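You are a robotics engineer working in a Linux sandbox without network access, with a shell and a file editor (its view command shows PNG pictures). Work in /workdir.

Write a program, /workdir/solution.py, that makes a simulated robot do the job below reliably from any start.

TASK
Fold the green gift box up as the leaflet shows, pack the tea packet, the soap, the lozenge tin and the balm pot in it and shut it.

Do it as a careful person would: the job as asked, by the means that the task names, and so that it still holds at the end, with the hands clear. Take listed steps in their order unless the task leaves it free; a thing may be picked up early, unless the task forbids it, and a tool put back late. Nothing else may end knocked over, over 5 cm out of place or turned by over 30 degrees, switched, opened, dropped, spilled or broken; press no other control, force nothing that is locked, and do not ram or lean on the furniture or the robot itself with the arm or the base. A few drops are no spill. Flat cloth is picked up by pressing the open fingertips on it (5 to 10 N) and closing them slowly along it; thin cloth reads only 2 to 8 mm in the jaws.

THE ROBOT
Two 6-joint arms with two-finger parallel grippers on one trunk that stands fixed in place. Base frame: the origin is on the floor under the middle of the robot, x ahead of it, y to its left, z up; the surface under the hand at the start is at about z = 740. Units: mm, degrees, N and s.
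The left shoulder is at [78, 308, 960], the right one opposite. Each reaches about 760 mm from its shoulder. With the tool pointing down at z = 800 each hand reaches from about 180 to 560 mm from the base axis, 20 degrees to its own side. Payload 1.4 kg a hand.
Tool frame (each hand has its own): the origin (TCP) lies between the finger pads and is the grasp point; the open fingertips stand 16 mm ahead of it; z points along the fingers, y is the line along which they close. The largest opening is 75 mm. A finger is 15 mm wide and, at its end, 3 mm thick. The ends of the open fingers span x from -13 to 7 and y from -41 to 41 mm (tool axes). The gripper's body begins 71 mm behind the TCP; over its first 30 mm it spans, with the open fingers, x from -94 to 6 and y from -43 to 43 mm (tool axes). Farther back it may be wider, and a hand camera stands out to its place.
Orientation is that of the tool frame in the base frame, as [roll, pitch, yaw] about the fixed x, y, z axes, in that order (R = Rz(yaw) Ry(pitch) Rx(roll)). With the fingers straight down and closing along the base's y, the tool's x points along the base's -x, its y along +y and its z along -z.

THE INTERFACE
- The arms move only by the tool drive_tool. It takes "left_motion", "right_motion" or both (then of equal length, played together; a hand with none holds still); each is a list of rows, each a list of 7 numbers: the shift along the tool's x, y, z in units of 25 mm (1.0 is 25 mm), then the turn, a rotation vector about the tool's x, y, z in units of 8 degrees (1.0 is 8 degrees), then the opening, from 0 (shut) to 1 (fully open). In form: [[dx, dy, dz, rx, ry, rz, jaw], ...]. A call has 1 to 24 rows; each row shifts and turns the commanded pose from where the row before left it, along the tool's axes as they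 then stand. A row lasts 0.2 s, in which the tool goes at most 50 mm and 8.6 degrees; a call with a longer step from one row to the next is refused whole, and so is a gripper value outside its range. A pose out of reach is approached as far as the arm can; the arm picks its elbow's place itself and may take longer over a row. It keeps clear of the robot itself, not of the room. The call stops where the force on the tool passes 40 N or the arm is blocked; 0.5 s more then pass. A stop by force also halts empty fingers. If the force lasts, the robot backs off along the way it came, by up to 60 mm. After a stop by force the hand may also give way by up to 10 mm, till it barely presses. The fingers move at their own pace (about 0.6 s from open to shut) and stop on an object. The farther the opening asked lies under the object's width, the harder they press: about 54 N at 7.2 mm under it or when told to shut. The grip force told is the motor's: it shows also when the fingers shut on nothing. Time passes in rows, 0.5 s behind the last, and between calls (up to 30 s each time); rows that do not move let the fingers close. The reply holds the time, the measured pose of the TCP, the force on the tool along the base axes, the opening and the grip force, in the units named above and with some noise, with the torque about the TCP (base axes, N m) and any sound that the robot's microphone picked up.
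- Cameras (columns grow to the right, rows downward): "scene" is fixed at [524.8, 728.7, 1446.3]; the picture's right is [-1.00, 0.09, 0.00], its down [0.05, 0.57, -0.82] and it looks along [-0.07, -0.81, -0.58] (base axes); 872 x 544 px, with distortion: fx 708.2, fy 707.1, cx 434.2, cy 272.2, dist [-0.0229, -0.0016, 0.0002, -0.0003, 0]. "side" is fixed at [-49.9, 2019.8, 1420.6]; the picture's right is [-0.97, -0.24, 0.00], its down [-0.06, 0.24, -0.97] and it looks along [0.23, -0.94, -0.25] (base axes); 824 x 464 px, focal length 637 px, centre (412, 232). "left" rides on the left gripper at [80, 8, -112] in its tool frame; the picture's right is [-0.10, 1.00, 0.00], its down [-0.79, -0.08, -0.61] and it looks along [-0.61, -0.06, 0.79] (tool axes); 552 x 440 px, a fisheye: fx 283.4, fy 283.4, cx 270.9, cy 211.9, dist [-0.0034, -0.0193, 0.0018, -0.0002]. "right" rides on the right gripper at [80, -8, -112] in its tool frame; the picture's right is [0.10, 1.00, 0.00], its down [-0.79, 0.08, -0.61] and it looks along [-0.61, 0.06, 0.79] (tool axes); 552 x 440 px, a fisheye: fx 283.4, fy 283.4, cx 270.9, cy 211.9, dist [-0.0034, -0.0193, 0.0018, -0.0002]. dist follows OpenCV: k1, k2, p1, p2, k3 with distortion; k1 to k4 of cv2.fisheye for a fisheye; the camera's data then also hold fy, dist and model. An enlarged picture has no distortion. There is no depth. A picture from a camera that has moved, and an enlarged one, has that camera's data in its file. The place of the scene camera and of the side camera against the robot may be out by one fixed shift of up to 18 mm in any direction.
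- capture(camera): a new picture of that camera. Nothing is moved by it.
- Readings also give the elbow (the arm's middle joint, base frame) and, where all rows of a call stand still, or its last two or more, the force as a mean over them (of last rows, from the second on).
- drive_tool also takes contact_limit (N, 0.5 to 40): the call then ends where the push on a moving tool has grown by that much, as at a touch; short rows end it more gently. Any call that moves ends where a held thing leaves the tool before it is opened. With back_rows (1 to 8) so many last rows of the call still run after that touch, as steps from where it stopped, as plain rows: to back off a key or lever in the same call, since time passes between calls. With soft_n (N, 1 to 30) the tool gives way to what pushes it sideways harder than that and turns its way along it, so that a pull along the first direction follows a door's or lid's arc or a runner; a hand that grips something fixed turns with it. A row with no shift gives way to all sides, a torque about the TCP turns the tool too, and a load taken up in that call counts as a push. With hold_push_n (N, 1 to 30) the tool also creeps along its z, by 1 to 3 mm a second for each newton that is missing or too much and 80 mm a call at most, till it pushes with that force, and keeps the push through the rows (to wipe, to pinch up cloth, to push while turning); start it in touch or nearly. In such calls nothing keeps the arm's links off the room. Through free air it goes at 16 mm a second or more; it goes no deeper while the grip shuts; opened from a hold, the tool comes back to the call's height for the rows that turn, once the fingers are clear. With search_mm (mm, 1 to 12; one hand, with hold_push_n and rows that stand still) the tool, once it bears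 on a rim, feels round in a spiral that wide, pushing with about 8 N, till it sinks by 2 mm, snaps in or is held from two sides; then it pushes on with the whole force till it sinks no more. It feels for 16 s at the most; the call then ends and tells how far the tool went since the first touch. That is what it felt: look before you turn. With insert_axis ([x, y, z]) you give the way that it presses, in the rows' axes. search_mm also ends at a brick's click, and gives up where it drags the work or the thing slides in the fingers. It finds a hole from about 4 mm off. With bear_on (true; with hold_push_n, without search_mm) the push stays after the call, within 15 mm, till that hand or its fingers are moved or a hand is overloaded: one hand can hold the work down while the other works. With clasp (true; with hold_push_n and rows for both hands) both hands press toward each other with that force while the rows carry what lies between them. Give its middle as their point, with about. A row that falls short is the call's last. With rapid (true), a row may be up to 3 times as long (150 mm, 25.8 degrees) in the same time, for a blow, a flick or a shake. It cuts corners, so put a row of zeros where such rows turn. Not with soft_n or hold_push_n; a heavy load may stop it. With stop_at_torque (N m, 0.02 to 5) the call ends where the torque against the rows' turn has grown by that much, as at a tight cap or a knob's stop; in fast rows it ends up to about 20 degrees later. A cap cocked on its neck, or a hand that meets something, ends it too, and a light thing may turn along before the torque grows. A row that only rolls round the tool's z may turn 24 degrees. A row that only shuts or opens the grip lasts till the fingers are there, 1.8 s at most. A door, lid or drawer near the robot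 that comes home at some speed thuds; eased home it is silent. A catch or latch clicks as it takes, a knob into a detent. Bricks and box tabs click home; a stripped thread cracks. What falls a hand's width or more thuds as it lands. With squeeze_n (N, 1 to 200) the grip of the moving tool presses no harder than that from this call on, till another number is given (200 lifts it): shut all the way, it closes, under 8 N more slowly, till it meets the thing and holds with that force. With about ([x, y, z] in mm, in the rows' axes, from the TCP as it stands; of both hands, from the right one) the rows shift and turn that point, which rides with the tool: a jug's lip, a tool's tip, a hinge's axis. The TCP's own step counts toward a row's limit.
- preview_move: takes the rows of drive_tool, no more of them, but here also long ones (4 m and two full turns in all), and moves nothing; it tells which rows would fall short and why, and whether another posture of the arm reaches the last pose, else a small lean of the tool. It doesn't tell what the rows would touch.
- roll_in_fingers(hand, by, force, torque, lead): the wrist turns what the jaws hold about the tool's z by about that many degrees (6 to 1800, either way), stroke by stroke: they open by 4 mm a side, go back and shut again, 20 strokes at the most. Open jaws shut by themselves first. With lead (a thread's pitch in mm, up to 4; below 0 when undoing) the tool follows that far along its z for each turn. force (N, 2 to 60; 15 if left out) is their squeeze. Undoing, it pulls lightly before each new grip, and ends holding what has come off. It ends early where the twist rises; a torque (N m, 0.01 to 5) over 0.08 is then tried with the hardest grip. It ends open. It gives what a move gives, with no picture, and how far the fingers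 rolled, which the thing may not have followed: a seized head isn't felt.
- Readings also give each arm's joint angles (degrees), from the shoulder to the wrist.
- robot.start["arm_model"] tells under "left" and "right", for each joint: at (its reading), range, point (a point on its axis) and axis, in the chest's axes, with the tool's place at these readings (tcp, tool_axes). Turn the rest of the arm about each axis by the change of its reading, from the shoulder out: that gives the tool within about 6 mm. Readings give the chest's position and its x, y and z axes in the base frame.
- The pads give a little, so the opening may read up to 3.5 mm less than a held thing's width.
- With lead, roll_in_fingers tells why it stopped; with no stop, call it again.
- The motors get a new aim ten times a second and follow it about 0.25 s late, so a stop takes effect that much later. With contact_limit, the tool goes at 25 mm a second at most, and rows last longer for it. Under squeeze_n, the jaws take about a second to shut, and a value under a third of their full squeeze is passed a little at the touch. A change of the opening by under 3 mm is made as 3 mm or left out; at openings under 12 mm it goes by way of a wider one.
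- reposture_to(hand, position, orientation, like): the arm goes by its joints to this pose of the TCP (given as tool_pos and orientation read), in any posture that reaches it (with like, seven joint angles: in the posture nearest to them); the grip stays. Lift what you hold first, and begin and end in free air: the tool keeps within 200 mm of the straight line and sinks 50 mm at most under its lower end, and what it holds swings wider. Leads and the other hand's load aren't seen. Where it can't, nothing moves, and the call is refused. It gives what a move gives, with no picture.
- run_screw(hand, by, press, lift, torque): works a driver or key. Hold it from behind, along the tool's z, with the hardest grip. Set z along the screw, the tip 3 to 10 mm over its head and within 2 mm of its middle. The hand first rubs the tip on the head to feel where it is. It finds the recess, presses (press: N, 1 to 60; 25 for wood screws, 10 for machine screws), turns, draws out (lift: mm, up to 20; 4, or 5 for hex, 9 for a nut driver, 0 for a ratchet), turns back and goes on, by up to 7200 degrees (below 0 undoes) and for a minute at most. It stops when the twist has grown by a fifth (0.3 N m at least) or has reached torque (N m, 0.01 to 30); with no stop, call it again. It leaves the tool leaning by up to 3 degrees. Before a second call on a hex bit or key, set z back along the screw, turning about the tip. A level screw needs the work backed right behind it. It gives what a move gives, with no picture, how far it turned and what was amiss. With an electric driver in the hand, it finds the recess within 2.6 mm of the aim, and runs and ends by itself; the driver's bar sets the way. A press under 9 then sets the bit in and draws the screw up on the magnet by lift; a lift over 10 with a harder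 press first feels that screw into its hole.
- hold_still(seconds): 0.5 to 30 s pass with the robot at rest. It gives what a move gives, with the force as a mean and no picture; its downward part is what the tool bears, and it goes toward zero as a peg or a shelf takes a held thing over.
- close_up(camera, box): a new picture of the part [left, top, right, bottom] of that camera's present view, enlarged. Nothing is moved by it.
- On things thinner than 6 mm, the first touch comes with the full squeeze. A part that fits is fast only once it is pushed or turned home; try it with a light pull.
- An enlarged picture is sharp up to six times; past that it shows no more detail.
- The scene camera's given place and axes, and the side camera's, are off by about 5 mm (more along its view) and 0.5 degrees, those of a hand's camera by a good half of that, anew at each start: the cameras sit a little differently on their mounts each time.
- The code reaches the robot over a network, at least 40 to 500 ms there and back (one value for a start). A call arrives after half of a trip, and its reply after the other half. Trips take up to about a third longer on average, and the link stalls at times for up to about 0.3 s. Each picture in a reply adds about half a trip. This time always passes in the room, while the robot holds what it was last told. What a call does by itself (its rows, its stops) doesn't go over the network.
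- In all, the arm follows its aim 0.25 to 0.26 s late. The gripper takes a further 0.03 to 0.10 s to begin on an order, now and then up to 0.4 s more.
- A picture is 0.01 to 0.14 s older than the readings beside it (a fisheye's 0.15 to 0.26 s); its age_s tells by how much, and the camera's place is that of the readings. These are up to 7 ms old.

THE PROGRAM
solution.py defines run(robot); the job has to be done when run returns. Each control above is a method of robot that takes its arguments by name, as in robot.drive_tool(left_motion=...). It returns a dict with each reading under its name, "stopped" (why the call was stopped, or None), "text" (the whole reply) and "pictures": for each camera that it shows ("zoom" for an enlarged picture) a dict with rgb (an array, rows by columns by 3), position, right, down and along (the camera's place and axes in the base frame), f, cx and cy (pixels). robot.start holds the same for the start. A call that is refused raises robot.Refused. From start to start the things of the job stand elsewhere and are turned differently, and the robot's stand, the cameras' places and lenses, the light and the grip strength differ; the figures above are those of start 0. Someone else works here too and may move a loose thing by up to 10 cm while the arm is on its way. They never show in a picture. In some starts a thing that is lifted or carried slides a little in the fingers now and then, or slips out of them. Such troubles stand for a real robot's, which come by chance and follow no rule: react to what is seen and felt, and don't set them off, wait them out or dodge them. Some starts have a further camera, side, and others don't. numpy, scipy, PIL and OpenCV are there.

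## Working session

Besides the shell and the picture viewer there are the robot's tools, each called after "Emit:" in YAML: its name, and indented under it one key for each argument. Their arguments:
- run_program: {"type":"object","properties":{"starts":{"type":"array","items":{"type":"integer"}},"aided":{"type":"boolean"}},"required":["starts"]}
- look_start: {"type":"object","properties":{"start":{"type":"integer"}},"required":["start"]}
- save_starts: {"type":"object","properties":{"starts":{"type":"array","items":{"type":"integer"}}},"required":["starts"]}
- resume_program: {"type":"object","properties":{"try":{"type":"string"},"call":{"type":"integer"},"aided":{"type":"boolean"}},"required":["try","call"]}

Start 0 reads:
t: 0.0
left_tool_pos: [288.7, 424.8, 998.0]
left_orientation: [179.2, 0.3, -179.9]
left_wrist_force: [-0.5, -0.3, 0.5]
left_moment: [0.01, -0.03, -0.01]
left_gripper_width: 75.0
left_finger_force: 0.2
left_joint angles: [-24.3, 5.6, 0.0, 94.6, 79.2, 90.6, -24.2]
left_elbow: [102.0, 318.9, 1222.8]
right_tool_pos: [348.8, -184.1, 951.1]
right_orientation: [179.8, -0.3, -180.0]
right_wrist_force: [0.3, -0.4, -0.5]
right_moment: [-0.02, -0.01, 0.03]
right_gripper_width: 75.0
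right_finger_force: 0.1
right_joint angles: [19.1, 18.0, 0.0, 90.2, 71.9, 89.7, 19.1]
right_elbow: [156.1, -266.8, 1211.0]
chest position: [-0.2, -0.0, 960.1]
chest axes: [[1.0, -0.0002, 0.0], [0.0002, 1.0, 0.0], [0.0, 0.0, 1.0]]
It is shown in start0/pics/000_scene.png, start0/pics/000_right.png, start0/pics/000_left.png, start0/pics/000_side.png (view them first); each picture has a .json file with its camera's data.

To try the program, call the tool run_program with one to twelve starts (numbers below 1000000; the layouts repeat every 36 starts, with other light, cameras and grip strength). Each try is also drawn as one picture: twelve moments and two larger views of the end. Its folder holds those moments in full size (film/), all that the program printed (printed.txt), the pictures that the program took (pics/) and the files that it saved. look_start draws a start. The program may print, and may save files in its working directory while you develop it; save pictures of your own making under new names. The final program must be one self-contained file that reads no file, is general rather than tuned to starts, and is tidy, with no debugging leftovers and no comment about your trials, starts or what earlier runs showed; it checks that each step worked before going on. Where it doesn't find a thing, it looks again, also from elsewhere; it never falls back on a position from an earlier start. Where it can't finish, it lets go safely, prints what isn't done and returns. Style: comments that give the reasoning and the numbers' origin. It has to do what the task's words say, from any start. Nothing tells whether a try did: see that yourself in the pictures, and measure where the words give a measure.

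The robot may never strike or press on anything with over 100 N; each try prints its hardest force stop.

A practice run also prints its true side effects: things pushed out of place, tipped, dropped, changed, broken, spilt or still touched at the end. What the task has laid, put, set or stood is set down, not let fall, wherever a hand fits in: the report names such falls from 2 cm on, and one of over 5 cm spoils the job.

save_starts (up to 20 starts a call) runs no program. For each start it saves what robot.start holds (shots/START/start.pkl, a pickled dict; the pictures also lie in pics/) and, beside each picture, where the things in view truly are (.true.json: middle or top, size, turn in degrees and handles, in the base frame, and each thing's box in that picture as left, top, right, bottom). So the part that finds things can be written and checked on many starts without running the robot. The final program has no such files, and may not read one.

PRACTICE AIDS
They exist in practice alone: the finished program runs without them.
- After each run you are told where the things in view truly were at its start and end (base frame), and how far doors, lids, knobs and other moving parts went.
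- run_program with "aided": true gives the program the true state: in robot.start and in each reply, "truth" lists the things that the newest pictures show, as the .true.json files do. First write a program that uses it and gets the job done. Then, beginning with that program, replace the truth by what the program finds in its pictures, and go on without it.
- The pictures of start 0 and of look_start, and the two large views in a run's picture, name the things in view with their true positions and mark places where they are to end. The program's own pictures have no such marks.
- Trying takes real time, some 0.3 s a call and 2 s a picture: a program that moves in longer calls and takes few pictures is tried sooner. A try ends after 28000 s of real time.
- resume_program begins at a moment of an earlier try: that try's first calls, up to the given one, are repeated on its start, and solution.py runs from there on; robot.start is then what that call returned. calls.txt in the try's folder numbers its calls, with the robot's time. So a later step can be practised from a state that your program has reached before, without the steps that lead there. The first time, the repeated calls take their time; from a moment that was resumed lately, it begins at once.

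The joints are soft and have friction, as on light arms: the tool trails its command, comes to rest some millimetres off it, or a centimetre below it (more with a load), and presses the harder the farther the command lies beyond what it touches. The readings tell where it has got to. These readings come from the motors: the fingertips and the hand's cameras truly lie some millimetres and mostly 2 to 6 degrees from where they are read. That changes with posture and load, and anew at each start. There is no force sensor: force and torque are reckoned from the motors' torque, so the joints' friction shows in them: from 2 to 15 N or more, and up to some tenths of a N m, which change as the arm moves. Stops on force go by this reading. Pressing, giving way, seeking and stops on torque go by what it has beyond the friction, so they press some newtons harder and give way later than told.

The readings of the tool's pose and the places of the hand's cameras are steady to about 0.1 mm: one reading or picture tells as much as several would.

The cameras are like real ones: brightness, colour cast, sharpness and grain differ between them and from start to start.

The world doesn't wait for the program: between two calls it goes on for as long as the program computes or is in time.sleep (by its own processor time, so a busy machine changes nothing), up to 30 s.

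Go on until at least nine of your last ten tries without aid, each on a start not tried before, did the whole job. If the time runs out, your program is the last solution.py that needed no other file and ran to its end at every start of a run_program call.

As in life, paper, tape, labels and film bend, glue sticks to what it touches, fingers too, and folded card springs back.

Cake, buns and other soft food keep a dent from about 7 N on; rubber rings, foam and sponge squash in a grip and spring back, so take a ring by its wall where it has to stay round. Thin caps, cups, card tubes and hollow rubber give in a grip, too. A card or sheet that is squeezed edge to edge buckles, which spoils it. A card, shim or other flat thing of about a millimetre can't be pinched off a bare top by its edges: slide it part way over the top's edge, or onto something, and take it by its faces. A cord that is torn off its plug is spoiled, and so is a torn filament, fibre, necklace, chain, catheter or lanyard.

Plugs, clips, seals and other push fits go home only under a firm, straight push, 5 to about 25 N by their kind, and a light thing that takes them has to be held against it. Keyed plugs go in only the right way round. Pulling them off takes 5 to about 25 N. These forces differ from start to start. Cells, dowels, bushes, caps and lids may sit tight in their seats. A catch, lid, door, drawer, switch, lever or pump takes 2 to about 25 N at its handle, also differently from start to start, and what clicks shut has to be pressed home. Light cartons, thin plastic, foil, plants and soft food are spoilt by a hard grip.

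```bash
cd /workdir; ls -laR . | head -50; for f in start0/pics/*.json; do echo $f; cat $f; echo; done; nproc; free -g; python3 -c "import numpy, scipy, cv2, PIL; print(numpy.__version__, scipy.__version__, cv2.__version__, PIL.__version__)"; python3 --version
```

```text
.:
total 16
drwxr-xr-x  4 agent agent 4096 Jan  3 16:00 .
drwxr-xr-x 22 root  root  4096 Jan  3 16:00 ..
drwxr-xr-x  2 agent agent 4096 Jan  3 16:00 pics
drwxr-xr-x  3 agent agent 4096 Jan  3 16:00 start0

./pics:
total 8
drwxr-xr-x 2 agent agent 4096 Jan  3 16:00 .
drwxr-xr-x 4 agent agent 4096 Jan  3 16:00 ..

./start0:
total 12
drwxr-xr-x 3 agent agent 4096 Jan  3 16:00 .
drwxr-xr-x 4 agent agent 4096 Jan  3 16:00 ..
drwxr-xr-x 2 agent agent 4096 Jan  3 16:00 pics

./start0/pics:
total 1956
drwxr-xr-x 2 agent agent   4096 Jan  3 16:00 .
drwxr-xr-x 3 agent agent   4096 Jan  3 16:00 ..
-rw-r--r-- 1 agent agent    275 Jan  1  1970 000_left.json
-rw-r--r-- 1 agent agent 344041 Jan  1  1970 000_left.png
-rw-r--r-- 1 agent agent    274 Jan  1  1970 000_right.json
-rw-r--r-- 1 agent agent 332808 Jan  1  1970 000_right.png
-rw-r--r-- 1 agent agent    274 Jan  1  1970 000_scene.json
-rw-r--r-- 1 agent agent 656811 Jan  1  1970 000_scene.png
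-rw-r--r-- 1 agent agent    198 Jan  1  1970 000_side.json
-rw-r--r-- 1 agent agent 638838 Jan  1  1970 000_side.png
start0/pics/000_left.json
{"position": [208.5, 430.2, 1108.3], "right": [0.0953, 0.9953, 0.0138], "down": [0.7845, -0.0836, 0.6145], "along": [0.6127, -0.0477, -0.7888], "f": 283.4, "cx": 270.9, "cy": 211.9, "fy": 283.4, "dist": [-0.0034, -0.0193, 0.0018, -0.0002], "model": "fisheye", "age_s": 0.198}
start0/pics/000_right.json
{"position": [269.4, -190.6, 1062.3], "right": [-0.0979, 0.9952, 0.0037], "down": [0.7897, 0.0754, 0.6088], "along": [0.6056, 0.0625, -0.7933], "f": 283.4, "cx": 270.9, "cy": 211.9, "fy": 283.4, "dist": [-0.0034, -0.0193, 0.0018, -0.0002], "model": "fisheye", "age_s": 0.23}
start0/pics/000_scene.json
{"position": [524.8, 728.7, 1446.3], "right": [-0.9959, 0.0903, 0.0], "down": [0.0521, 0.5745, -0.8168], "along": [-0.0738, -0.8135, -0.5769], "f": 708.2, "cx": 434.2, "cy": 272.2, "fy": 707.1, "dist": [-0.0229, -0.0016, 0.0002, -0.0003, 0], "model": "radial", "age_s": 0.1}
start0/pics/000_side.json
{"position": [-49.9, 2019.8, 1420.6], "right": [-0.9712, -0.2382, 0.0], "down": [-0.0588, 0.2396, -0.9691], "along": [0.2308, -0.9412, -0.2467], "f": 637.4, "cx": 412.0, "cy": 232.0, "age_s": 0.108}
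2
               total        used        free      shared  buff/cache   available
Mem:               3           0           3           0           0           3
Swap:              0           0           0
2.3.5 1.16.1 4.12.0 12.3.0
Python 3.13.15
```

View /workdir/start0/pics/000_scene.png

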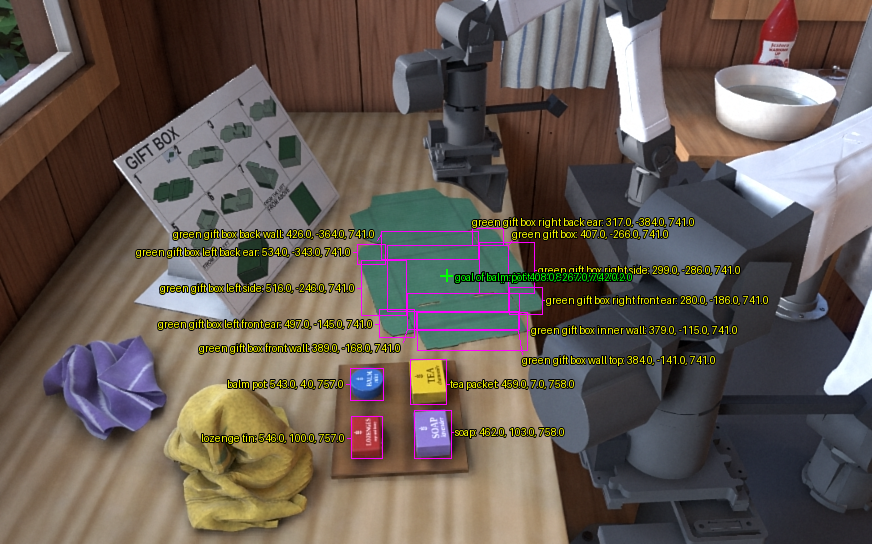

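View /workdir/start0/pics/000_right.png

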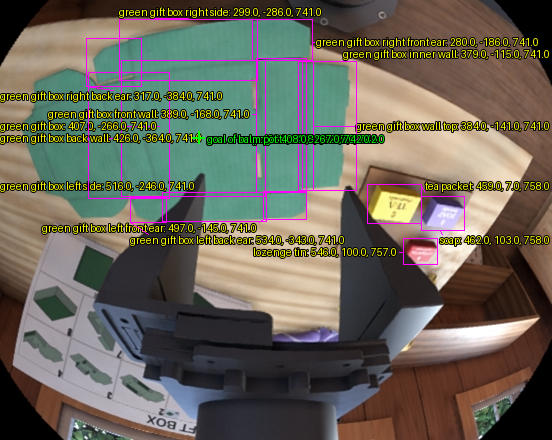

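View /workdir/start0/pics/000_left.png

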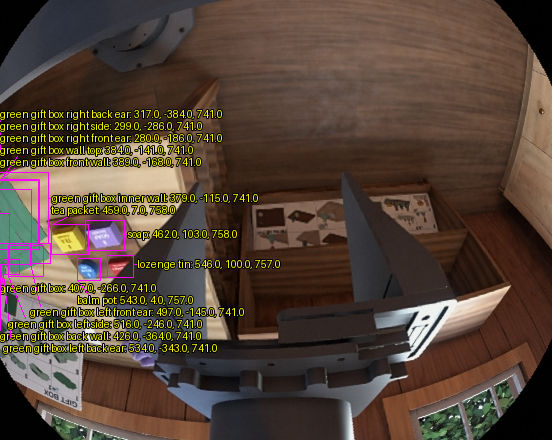

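View /workdir/start0/pics/000_side.png

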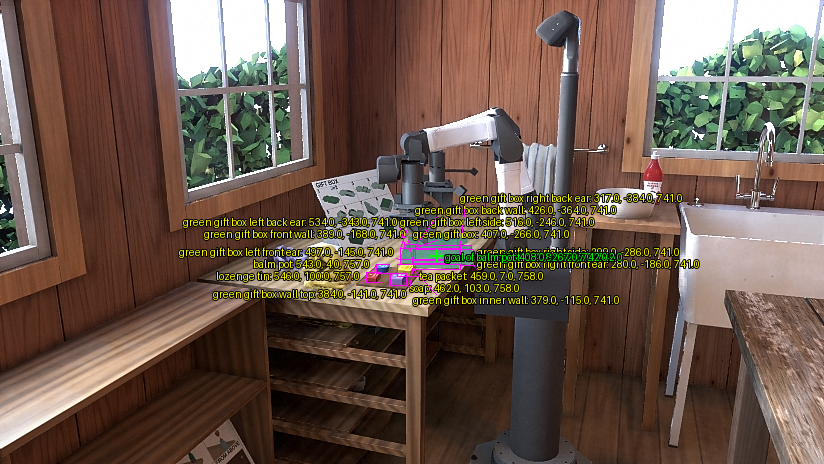

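Emit:
save_starts:
  starts: [0,1,2,3,4,5,6,7,8,9,10,11,12,13,14,15,16,17,18,19]

```text
shots/0: start.pkl, pics/000_scene.true.json, pics/000_right.true.json, pics/000_left.true.json, pics/000_side.true.json
shots/1: start.pkl, pics/000_scene.true.json, pics/000_right.true.json, pics/000_left.true.json, pics/000_side.true.json
shots/2: start.pkl, pics/000_scene.true.json, pics/000_right.true.json, pics/000_left.true.json, pics/000_side.true.json
shots/3: start.pkl, pics/000_scene.true.json, pics/000_right.true.json, pics/000_left.true.json, pics/000_side.true.json
shots/4: start.pkl, pics/000_scene.true.json, pics/000_right.true.json, pics/000_left.true.json, pics/000_side.true.json
shots/5: start.pkl, pics/000_scene.true.json, pics/000_right.true.json, pics/000_left.true.json, pics/000_side.true.json
shots/6: start.pkl, pics/000_scene.true.json, pics/000_right.true.json, pics/000_left.true.json, pics/000_side.true.json
shots/7: start.pkl, pics/000_scene.true.json, pics/000_right.true.json, pics/000_left.true.json, pics/000_side.true.json
shots/8: start.pkl, pics/000_scene.true.json, pics/000_right.true.json, pics/000_left.true.json, pics/000_side.true.json
shots/9: start.pkl, pics/000_scene.true.json, pics/000_right.true.json, pics/000_left.true.json, pics/000_side.true.json
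shots/10: start.pkl, pics/000_scene.true.json, pics/000_right.true.json, pics/000_left.true.json, pics/000_side.true.json
shots/11: start.pkl, pics/000_scene.true.json, pics/000_right.true.json, pics/000_left.true.json, pics/000_side.true.json
shots/12: start.pkl, pics/000_scene.true.json, pics/000_right.true.json, pics/000_left.true.json, pics/000_side.true.json
shots/13: start.pkl, pics/000_scene.true.json, pics/000_right.true.json, pics/000_left.true.json, pics/000_side.true.json
shots/14: start.pkl, pics/000_scene.true.json, pics/000_right.true.json, pics/000_left.true.json, pics/000_side.true.json
shots/15: start.pkl, pics/000_scene.true.json, pics/000_right.true.json, pics/000_left.true.json, pics/000_side.true.json
shots/16: start.pkl, pics/000_scene.true.json, pics/000_right.true.json, pics/000_left.true.json, pics/000_side.true.json
shots/17: start.pkl, pics/000_scene.true.json, pics/000_right.true.json, pics/000_left.true.json, pics/000_side.true.json
shots/18: start.pkl, pics/000_scene.true.json, pics/000_right.true.json, pics/000_left.true.json, pics/000_side.true.json
shots/19: start.pkl, pics/000_scene.true.json, pics/000_right.true.json, pics/000_left.true.json, pics/000_side.true.json
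```

```bash
cd /workdir; ls -R shots | head -40; cat shots/0/pics/*scene*.true.json
```

```text
shots:
0
1
10
11
12
13
14
15
16
17
18
19
2
3
4
5
6
7
8
9

shots/0:
pics
start.pkl

shots/0/pics:
000_left.json
000_left.png
000_left.true.json
000_right.json
000_right.png
000_right.true.json
000_scene.json
000_scene.png
000_scene.true.json
000_side.json
000_side.png
000_side.true.json

{"time_s": 0.0, "things": [{"name": "green gift box", "centre": [407.0, -266.0, 741.0], "size": [172.0, 151.0, 2.0], "yaw": -169.0, "tilt": 0, "foot_top_z": [740.0, 742.0], "box": [387, 245, 508, 311]}, {"name": "tea packet", "centre": [459.0, 7.0, 758.0], "size": [66.0, 46.0, 20.0], "yaw": -89.0, "tilt": 0, "foot_top_z": [748.0, 768.0], "box": [410, 359, 446, 404]}, {"name": "green gift box inside", "top": [408.0, -267.0, 742.0], "size": [146.0, 116.0], "yaw": -169.0}, {"name": "soap", "centre": [462.0, 103.0, 758.0], "size": [60.0, 42.0, 20.0], "yaw": -89.0, "tilt": 0, "foot_top_z": [748.0, 768.0], "box": [414, 410, 451, 458]}, {"name": "lozenge tin", "centre": [546.0, 100.0, 757.0], "size": [58.0, 38.0, 18.0], "yaw": -89.0, "tilt": 0, "foot_top_z": [748.0, 766.0], "box": [351, 416, 382, 458]}, {"name": "balm pot", "centre": [543.0, 4.0, 757.0], "size": [46.0, 46.0, 19.0], "yaw": -91.0, "tilt": 0, "foot_top_z": [748.0, 767.0], "box": [350, 368, 383, 400]}, {"name": "green gift box front wall", "centre": [389.0, -168.0, 741.0], "moves": "turns", "axis": [0.98, 0.18, 0.0], "pivot": [393.0, -192.0, 741.0], "now": -0.0, "shut_open": [90.0, 0.0], "box": [407, 293, 519, 329]}, {"name": "green gift box wall top", "centre": [384.0, -141.0, 741.0], "moves": "turns", "axis": [0.98, 0.18, 0.0], "pivot": [385.0, -144.0, 741.0], "now": -0.0, "shut_open": [90.0, 0.0], "box": [416, 311, 518, 330]}, {"name":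 "green gift box right front ear", "centre": [280.0, -186.0, 741.0], "handles": [[280.0, -163.0, 741.0]], "moves": "turns", "axis": [0.98, 0.18, 0.0], "pivot": [285.0, -215.0, 741.0], "now": -0.0, "shut_open": [90.0, 0.0], "box": [509, 287, 542, 314]}, {"name": "green gift box inner wall", "centre": [379.0, -115.0, 741.0], "handles": [[376.0, -99.0, 741.0]], "moves": "turns", "axis": [0.98, 0.18, 0.0], "pivot": [383.0, -138.0, 741.0], "now": -0.0, "shut_open": [90.0, 0.0], "box": [417, 312, 527, 350]}, {"name": "green gift box right side", "centre": [299.0, -286.0, 741.0], "moves": "turns", "axis": [-0.18, 0.98, 0.0], "pivot": [322.0, -282.0, 741.0], "now": -0.0, "shut_open": [90.0, 0.0], "box": [479, 242, 534, 293]}, {"name": "green gift box left front ear", "centre": [497.0, -145.0, 741.0], "handles": [[483.0, -125.0, 741.0]], "moves": "turns", "axis": [0.98, 0.18, 0.0], "pivot": [503.0, -174.0, 741.0], "now": -0.0, "shut_open": [90.0, 0.0], "box": [379, 309, 414, 337]}, {"name": "green gift box left side", "centre": [516.0, -246.0, 741.0], "moves": "turns", "axis": [0.18, -0.98, 0.0], "pivot": [492.0, -250.0, 741.0], "now": 0.0, "shut_open": [90.0, 0.0], "box": [361, 260, 406, 315]}, {"name": "green gift box back wall", "centre": [426.0, -364.0, 741.0], "moves": "turns", "axis": [-0.98, -0.18, 0.0], "pivot": [421.0, -340.0, 741.0], "now": -0.0, "shut_open": [90.0, 0.0], "box": [381, 231, 478, 259]}, {"name": "green gift box right back ear", "centre": [317.0, -384.0, 741.0], "handles": [[325.0, -403.0, 741.0]], "moves": "turns", "axis": [-0.98, -0.18, 0.0], "pivot": [311.0, -358.0, 741.0], "now": 0.0, "shut_open": [90.0, 0.0], "box": [472, 228, 503, 245]}, {"name": "green gift box left back ear", "centre": [534.0, -343.0, 741.0], "handles": [[528.0, -365.0, 741.0]], "moves":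 "turns", "axis": [-0.98, -0.18, 0.0], "pivot": [530.0, -317.0, 741.0], "now": 0.0, "shut_open": [90.0, 0.0], "box": [357, 244, 385, 264]}]}
```

```bash
cd /workdir; cat > /tmp/m.py <<'E'
import cv2, numpy as np, sys
for k in range(5):
    ims=[cv2.imread(f'shots/{i}/pics/000_scene.png') for i in range(4*k,4*k+4)]
    print([im.shape for im in ims])
    ims=[cv2.resize(im,(872,544)) for im in ims]
    cv2.imwrite(f'/tmp/mos{k}.png',np.vstack([np.hstack(ims[:2]),np.hstack(ims[2:])]))
E
python3 /tmp/m.py; python3 - <<'E'
import pickle
s=pickle.load(open('/workdir/shots/0/start.pkl','rb'))
for k,v in s.items():
    if k=='pictures':
        for c,p in v.items(): print(c,{a:(b if a!='rgb' else b.shape) for a,b in p.items()})
    else: print(k,v)
E
```

```text
[(544, 872, 3), (544, 872, 3), (544, 872, 3), (544, 872, 3)]
[(544, 872, 3), (544, 872, 3), (544, 872, 3), (544, 872, 3)]
[(544, 872, 3), (544, 872, 3), (544, 872, 3), (544, 872, 3)]
[(544, 872, 3), (544, 872, 3), (544, 872, 3), (544, 872, 3)]
[(544, 872, 3), (544, 872, 3), (544, 872, 3), (544, 872, 3)]
stopped None
text t: 0.0
left_tool_pos: [288.7, 424.8, 998.0]
left_orientation: [179.2, 0.3, -179.9]
left_wrist_force: [-0.5, -0.3, 0.5]
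left_moment: [0.01, -0.03, -0.01]
left_gripper_width: 75.0
left_finger_force: 0.2
left_joint angles: [-24.3, 5.6, 0.0, 94.6, 79.2, 90.6, -24.2]
left_elbow: [102.0, 318.9, 1222.8]
right_tool_pos: [348.8, -184.1, 951.1]
right_orientation: [179.8, -0.3, -180.0]
right_wrist_force: [0.3, -0.4, -0.5]
right_moment: [-0.02, -0.01, 0.03]
right_gripper_width: 75.0
right_finger_force: 0.1
right_joint angles: [19.1, 18.0, 0.0, 90.2, 71.9, 89.7, 19.1]
right_elbow: [156.1, -266.8, 1211.0]
chest position: [-0.2, -0.0, 960.1]
chest axes: [[1.0, -0.0002, 0.0], [0.0002, 1.0, 0.0], [0.0, 0.0, 1.0]]
t 0.0
left_tool_pos [288.7, 424.8, 998.0]
left_orientation [179.2, 0.3, -179.9]
left_wrist_force [-0.5, -0.3, 0.5]
left_moment [0.01, -0.03, -0.01]
left_gripper_width 75.0
left_finger_force 0.2
left_joint angles [-24.3, 5.6, 0.0, 94.6, 79.2, 90.6, -24.2]
left_elbow [102.0, 318.9, 1222.8]
right_tool_pos [348.8, -184.1, 951.1]
right_orientation [179.8, -0.3, -180.0]
right_wrist_force [0.3, -0.4, -0.5]
right_moment [-0.02, -0.01, 0.03]
right_gripper_width 75.0
right_finger_force 0.1
right_joint angles [19.1, 18.0, 0.0, 90.2, 71.9, 89.7, 19.1]
right_elbow [156.1, -266.8, 1211.0]
chest position [-0.2, -0.0, 960.1]
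chest axes [[1.0, -0.0002, 0.0], [0.0002, 1.0, 0.0], [0.0, 0.0, 1.0]]
scene {'position': array([ 524.8,  728.7, 1446.3]), 'right': array([-0.9959,  0.0903,  0.    ]), 'down': array([ 0.0521,  0.5745, -0.8168]), 'along': array([-0.0738, -0.8135, -0.5769]), 'f': 708.2, 'cx': 434.2, 'cy': 272.2, 'fy': 707.1, 'dist': array([-0.0229, -0.0016,  0.0002, -0.0003,  0.    ]), 'model': 'radial', 'age_s': 0.1, 'rgb': (544, 872, 3)}
right {'position': array([ 269.4, -190.6, 1062.3]), 'right': array([-0.0979,  0.9952,  0.0037]), 'down': array([0.7897, 0.0754, 0.6088]), 'along': array([ 0.6056,  0.0625, -0.7933]), 'f': 283.4, 'cx': 270.9, 'cy': 211.9, 'fy': 283.4, 'dist': array([-0.0034, -0.0193,  0.0018, -0.0002]), 'model': 'fisheye', 'age_s': 0.23, 'rgb': (440, 552, 3)}
left {'position': array([ 208.5,  430.2, 1108.3]), 'right': array([0.0953, 0.9953, 0.0138]), 'down': array([ 0.7845, -0.0836,  0.6145]), 'along': array([ 0.6127, -0.0477, -0.7888]), 'f': 283.4, 'cx': 270.9, 'cy': 211.9, 'fy': 283.4, 'dist': array([-0.0034, -0.0193,  0.0018, -0.0002]), 'model': 'fisheye', 'age_s': 0.198, 'rgb': (440, 552, 3)}
side {'position': array([ -49.9, 2019.8, 1420.6]), 'right': array([-0.9712, -0.2382,  0.    ]), 'down': array([-0.0588,  0.2396, -0.9691]), 'along': array([ 0.2308, -0.9412, -0.2467]), 'f': 637.4, 'cx': 412.0, 'cy': 232.0, 'age_s': 0.108, 'rgb': (464, 824, 3)}
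arm_model {'left': {'at': [-24.29, 5.64, 0.0, 94.57, 79.25, 90.59, -24.18], 'range': [[-148.0, 173.0], [-88.0, 118.0], [0.0, 0.0], [2.0, 175.0], [-88.0, 88.0], [2.0, 178.0], [-118.0, 118.0]], 'point': [[60.0, 300.0, -40.9], [78.2, 308.2, 0.0], [78.2, 308.2, 0.0], [101.9, 318.9, 262.7], [331.3, 422.4, 278.4], [368.0, 439.0, 204.7], [332.1, 423.2, 169.1]], 'axis': [[0.0, 0.0, -1.0], [-0.4114, 0.9115, 0.0], [0.0, 0.0, 0.0], [-0.4114, 0.9115, 0.0], [-0.4114, 0.9115, 0.0], [0.9114, 0.4113, 0.0095], [-0.0045, -0.0133, 0.9999]], 'slides': [False, False, False, False, False, False, False], 'tcp': [288.7, 424.9, 37.9], 'tool_axes': [[-1.0, -0.0019, -0.0045], [-0.0019, 0.9999, 0.0132], [0.0045, 0.0133, -0.9999]]}, 'right': {'at': [19.13, 18.05, 0.0, 90.24, 71.89, 89.75, 19.11], 'range': [[-148.0, 173.0], [-88.0, 118.0], [0.0, 0.0], [2.0, 175.0], [-88.0, 88.0], [2.0, 178.0], [-118.0, 118.0]], 'point': [[60.0, -300.0, -40.9], [78.9, -293.4, 0.0], [78.9, -293.4, 0.0], [156.2, -266.6, 251.0], [393.7, -184.2, 231.1], [430.8, -171.4, 157.0], [393.4, -184.2, 121.8]], 'axis': [[0.0, 0.0, 1.0], [-0.3277, 0.9448, 0.0], [0.0, 0.0, 0.0], [-0.3277, 0.9448, 0.0], [-0.3277, 0.9448, 0.0], [-0.9448, -0.3277, 0.0032], [-0.0045, 0.0031, -1.0]], 'slides': [False, False, False, False, False, False, False], 'tcp': [348.8, -183.8, -9.0], 'tool_axes': [[-1.0, -0.0004, 0.0045], [-0.0003, 1.0, 0.0031], [-0.0045, 0.0031, -1.0]]}}
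```

View /tmp/mos0.png

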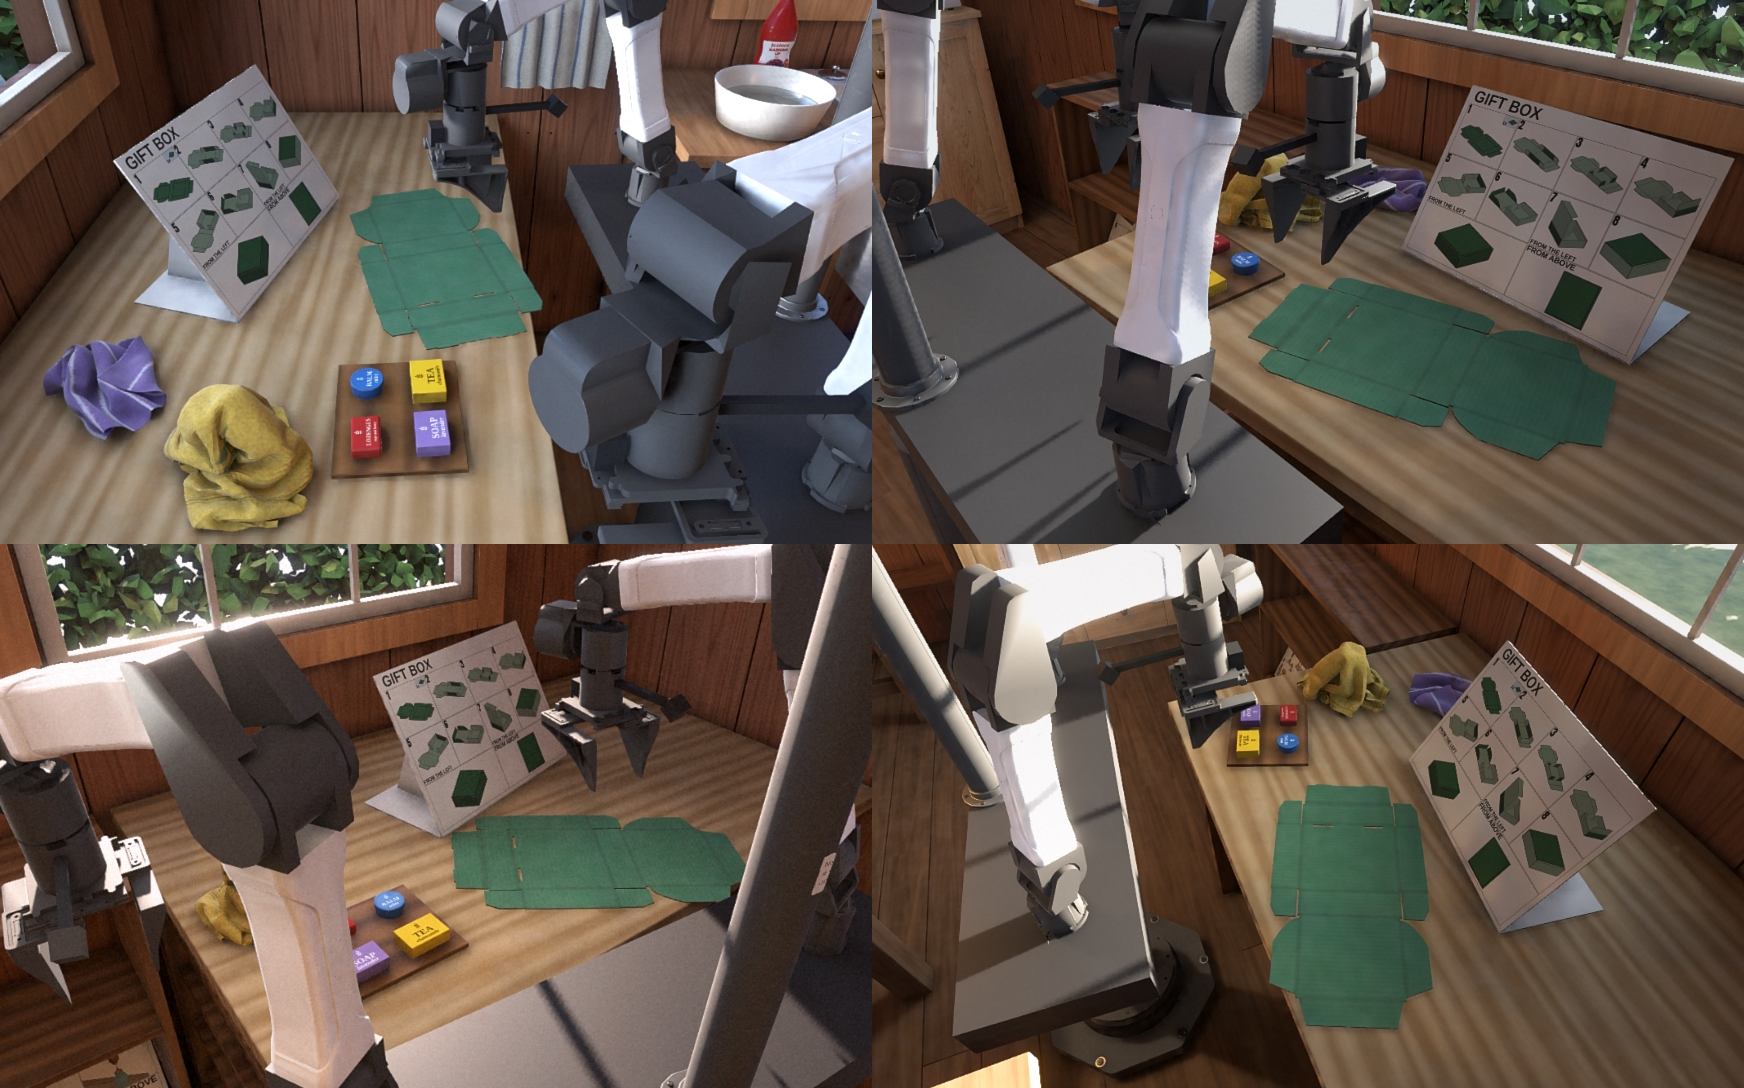

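View /tmp/mos1.png

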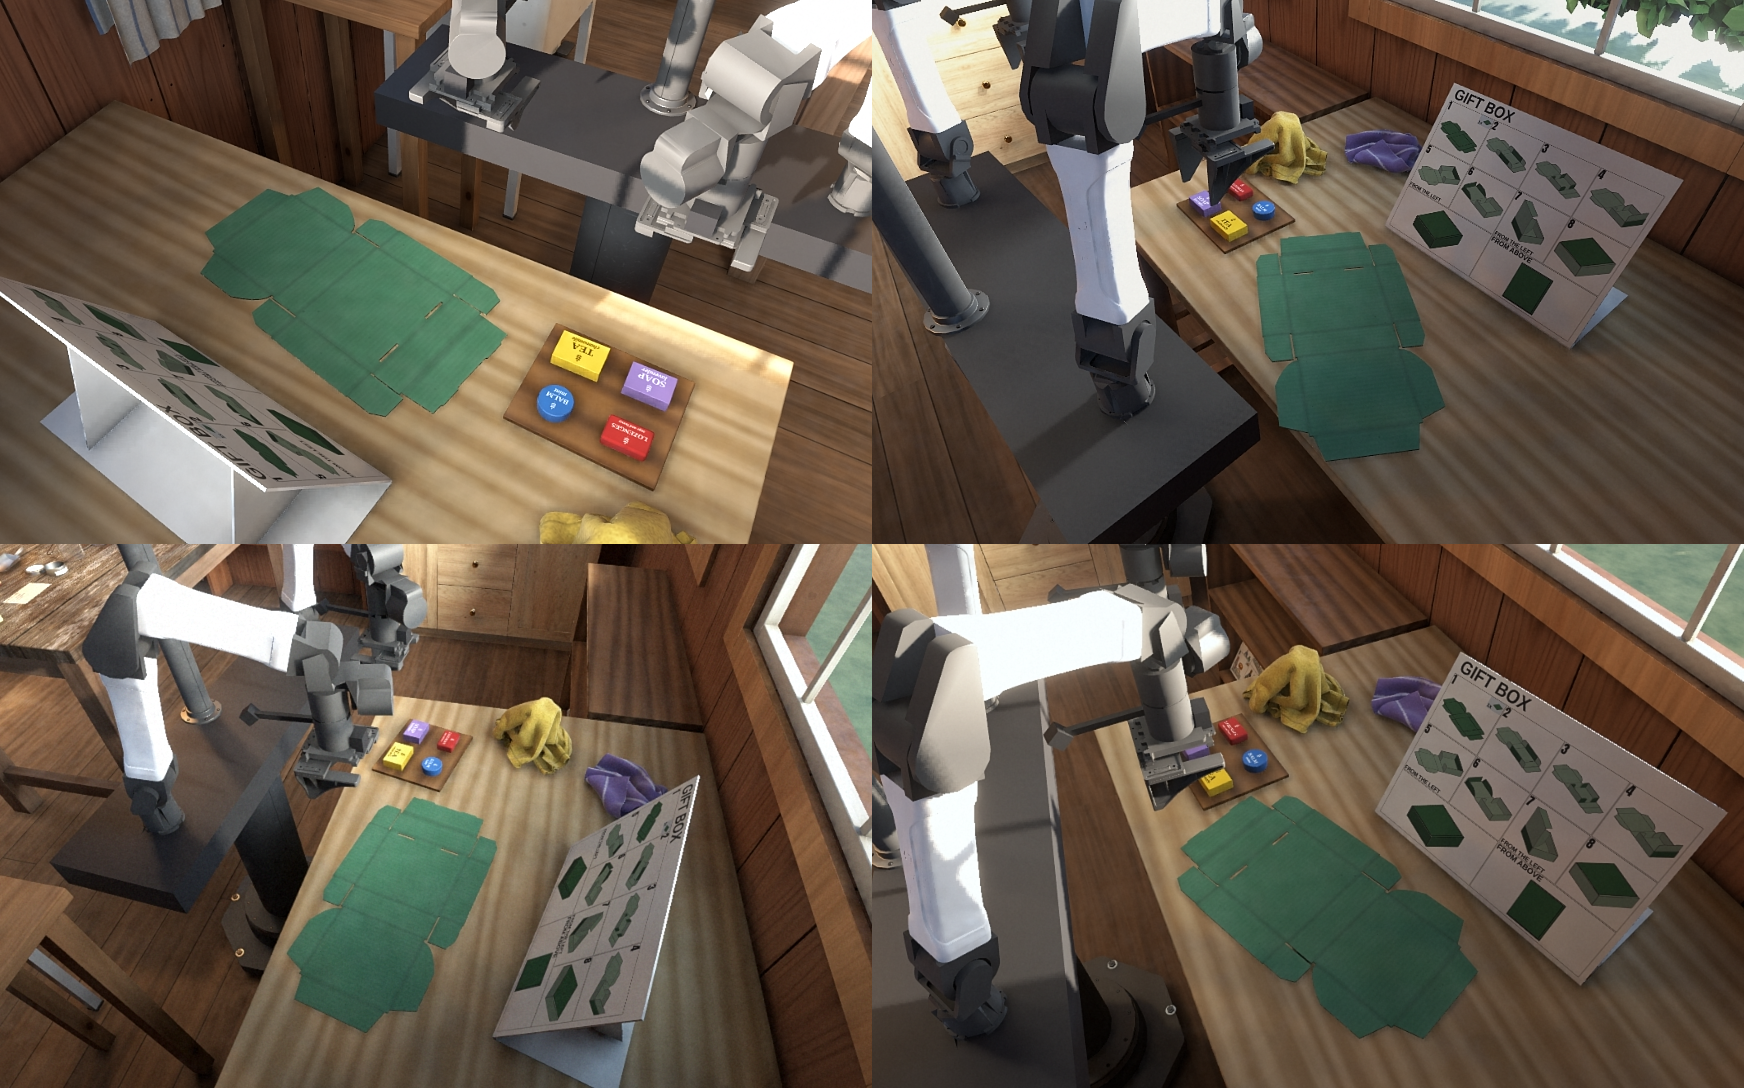

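Emit:
save_starts:
  starts: [20,21,22,23,24,25,26,27,28,29,30,31,32,33,34,35]

```text
shots/20: start.pkl, pics/000_scene.true.json, pics/000_right.true.json, pics/000_left.true.json, pics/000_side.true.json
shots/21: start.pkl, pics/000_scene.true.json, pics/000_right.true.json, pics/000_left.true.json, pics/000_side.true.json
shots/22: start.pkl, pics/000_scene.true.json, pics/000_right.true.json, pics/000_left.true.json, pics/000_side.true.json
shots/23: start.pkl, pics/000_scene.true.json, pics/000_right.true.json, pics/000_left.true.json, pics/000_side.true.json
shots/24: start.pkl, pics/000_scene.true.json, pics/000_right.true.json, pics/000_left.true.json, pics/000_side.true.json
shots/25: start.pkl, pics/000_scene.true.json, pics/000_right.true.json, pics/000_left.true.json, pics/000_side.true.json
shots/26: start.pkl, pics/000_scene.true.json, pics/000_right.true.json, pics/000_left.true.json, pics/000_side.true.json
shots/27: start.pkl, pics/000_scene.true.json, pics/000_right.true.json, pics/000_left.true.json, pics/000_side.true.json
shots/28: start.pkl, pics/000_scene.true.json, pics/000_right.true.json, pics/000_left.true.json, pics/000_side.true.json
shots/29: start.pkl, pics/000_scene.true.json, pics/000_right.true.json, pics/000_left.true.json, pics/000_side.true.json
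shots/30: start.pkl, pics/000_scene.true.json, pics/000_right.true.json, pics/000_left.true.json, pics/000_side.true.json
shots/31: start.pkl, pics/000_scene.true.json, pics/000_right.true.json, pics/000_left.true.json, pics/000_side.true.json
shots/32: start.pkl, pics/000_scene.true.json, pics/000_right.true.json, pics/000_left.true.json, pics/000_side.true.json
shots/33: start.pkl, pics/000_scene.true.json, pics/000_right.true.json, pics/000_left.true.json, pics/000_side.true.json
shots/34: start.pkl, pics/000_scene.true.json, pics/000_right.true.json, pics/000_left.true.json, pics/000_side.true.json
shots/35: start.pkl, pics/000_scene.true.json, pics/000_right.true.json, pics/000_left.true.json, pics/000_side.true.json
```

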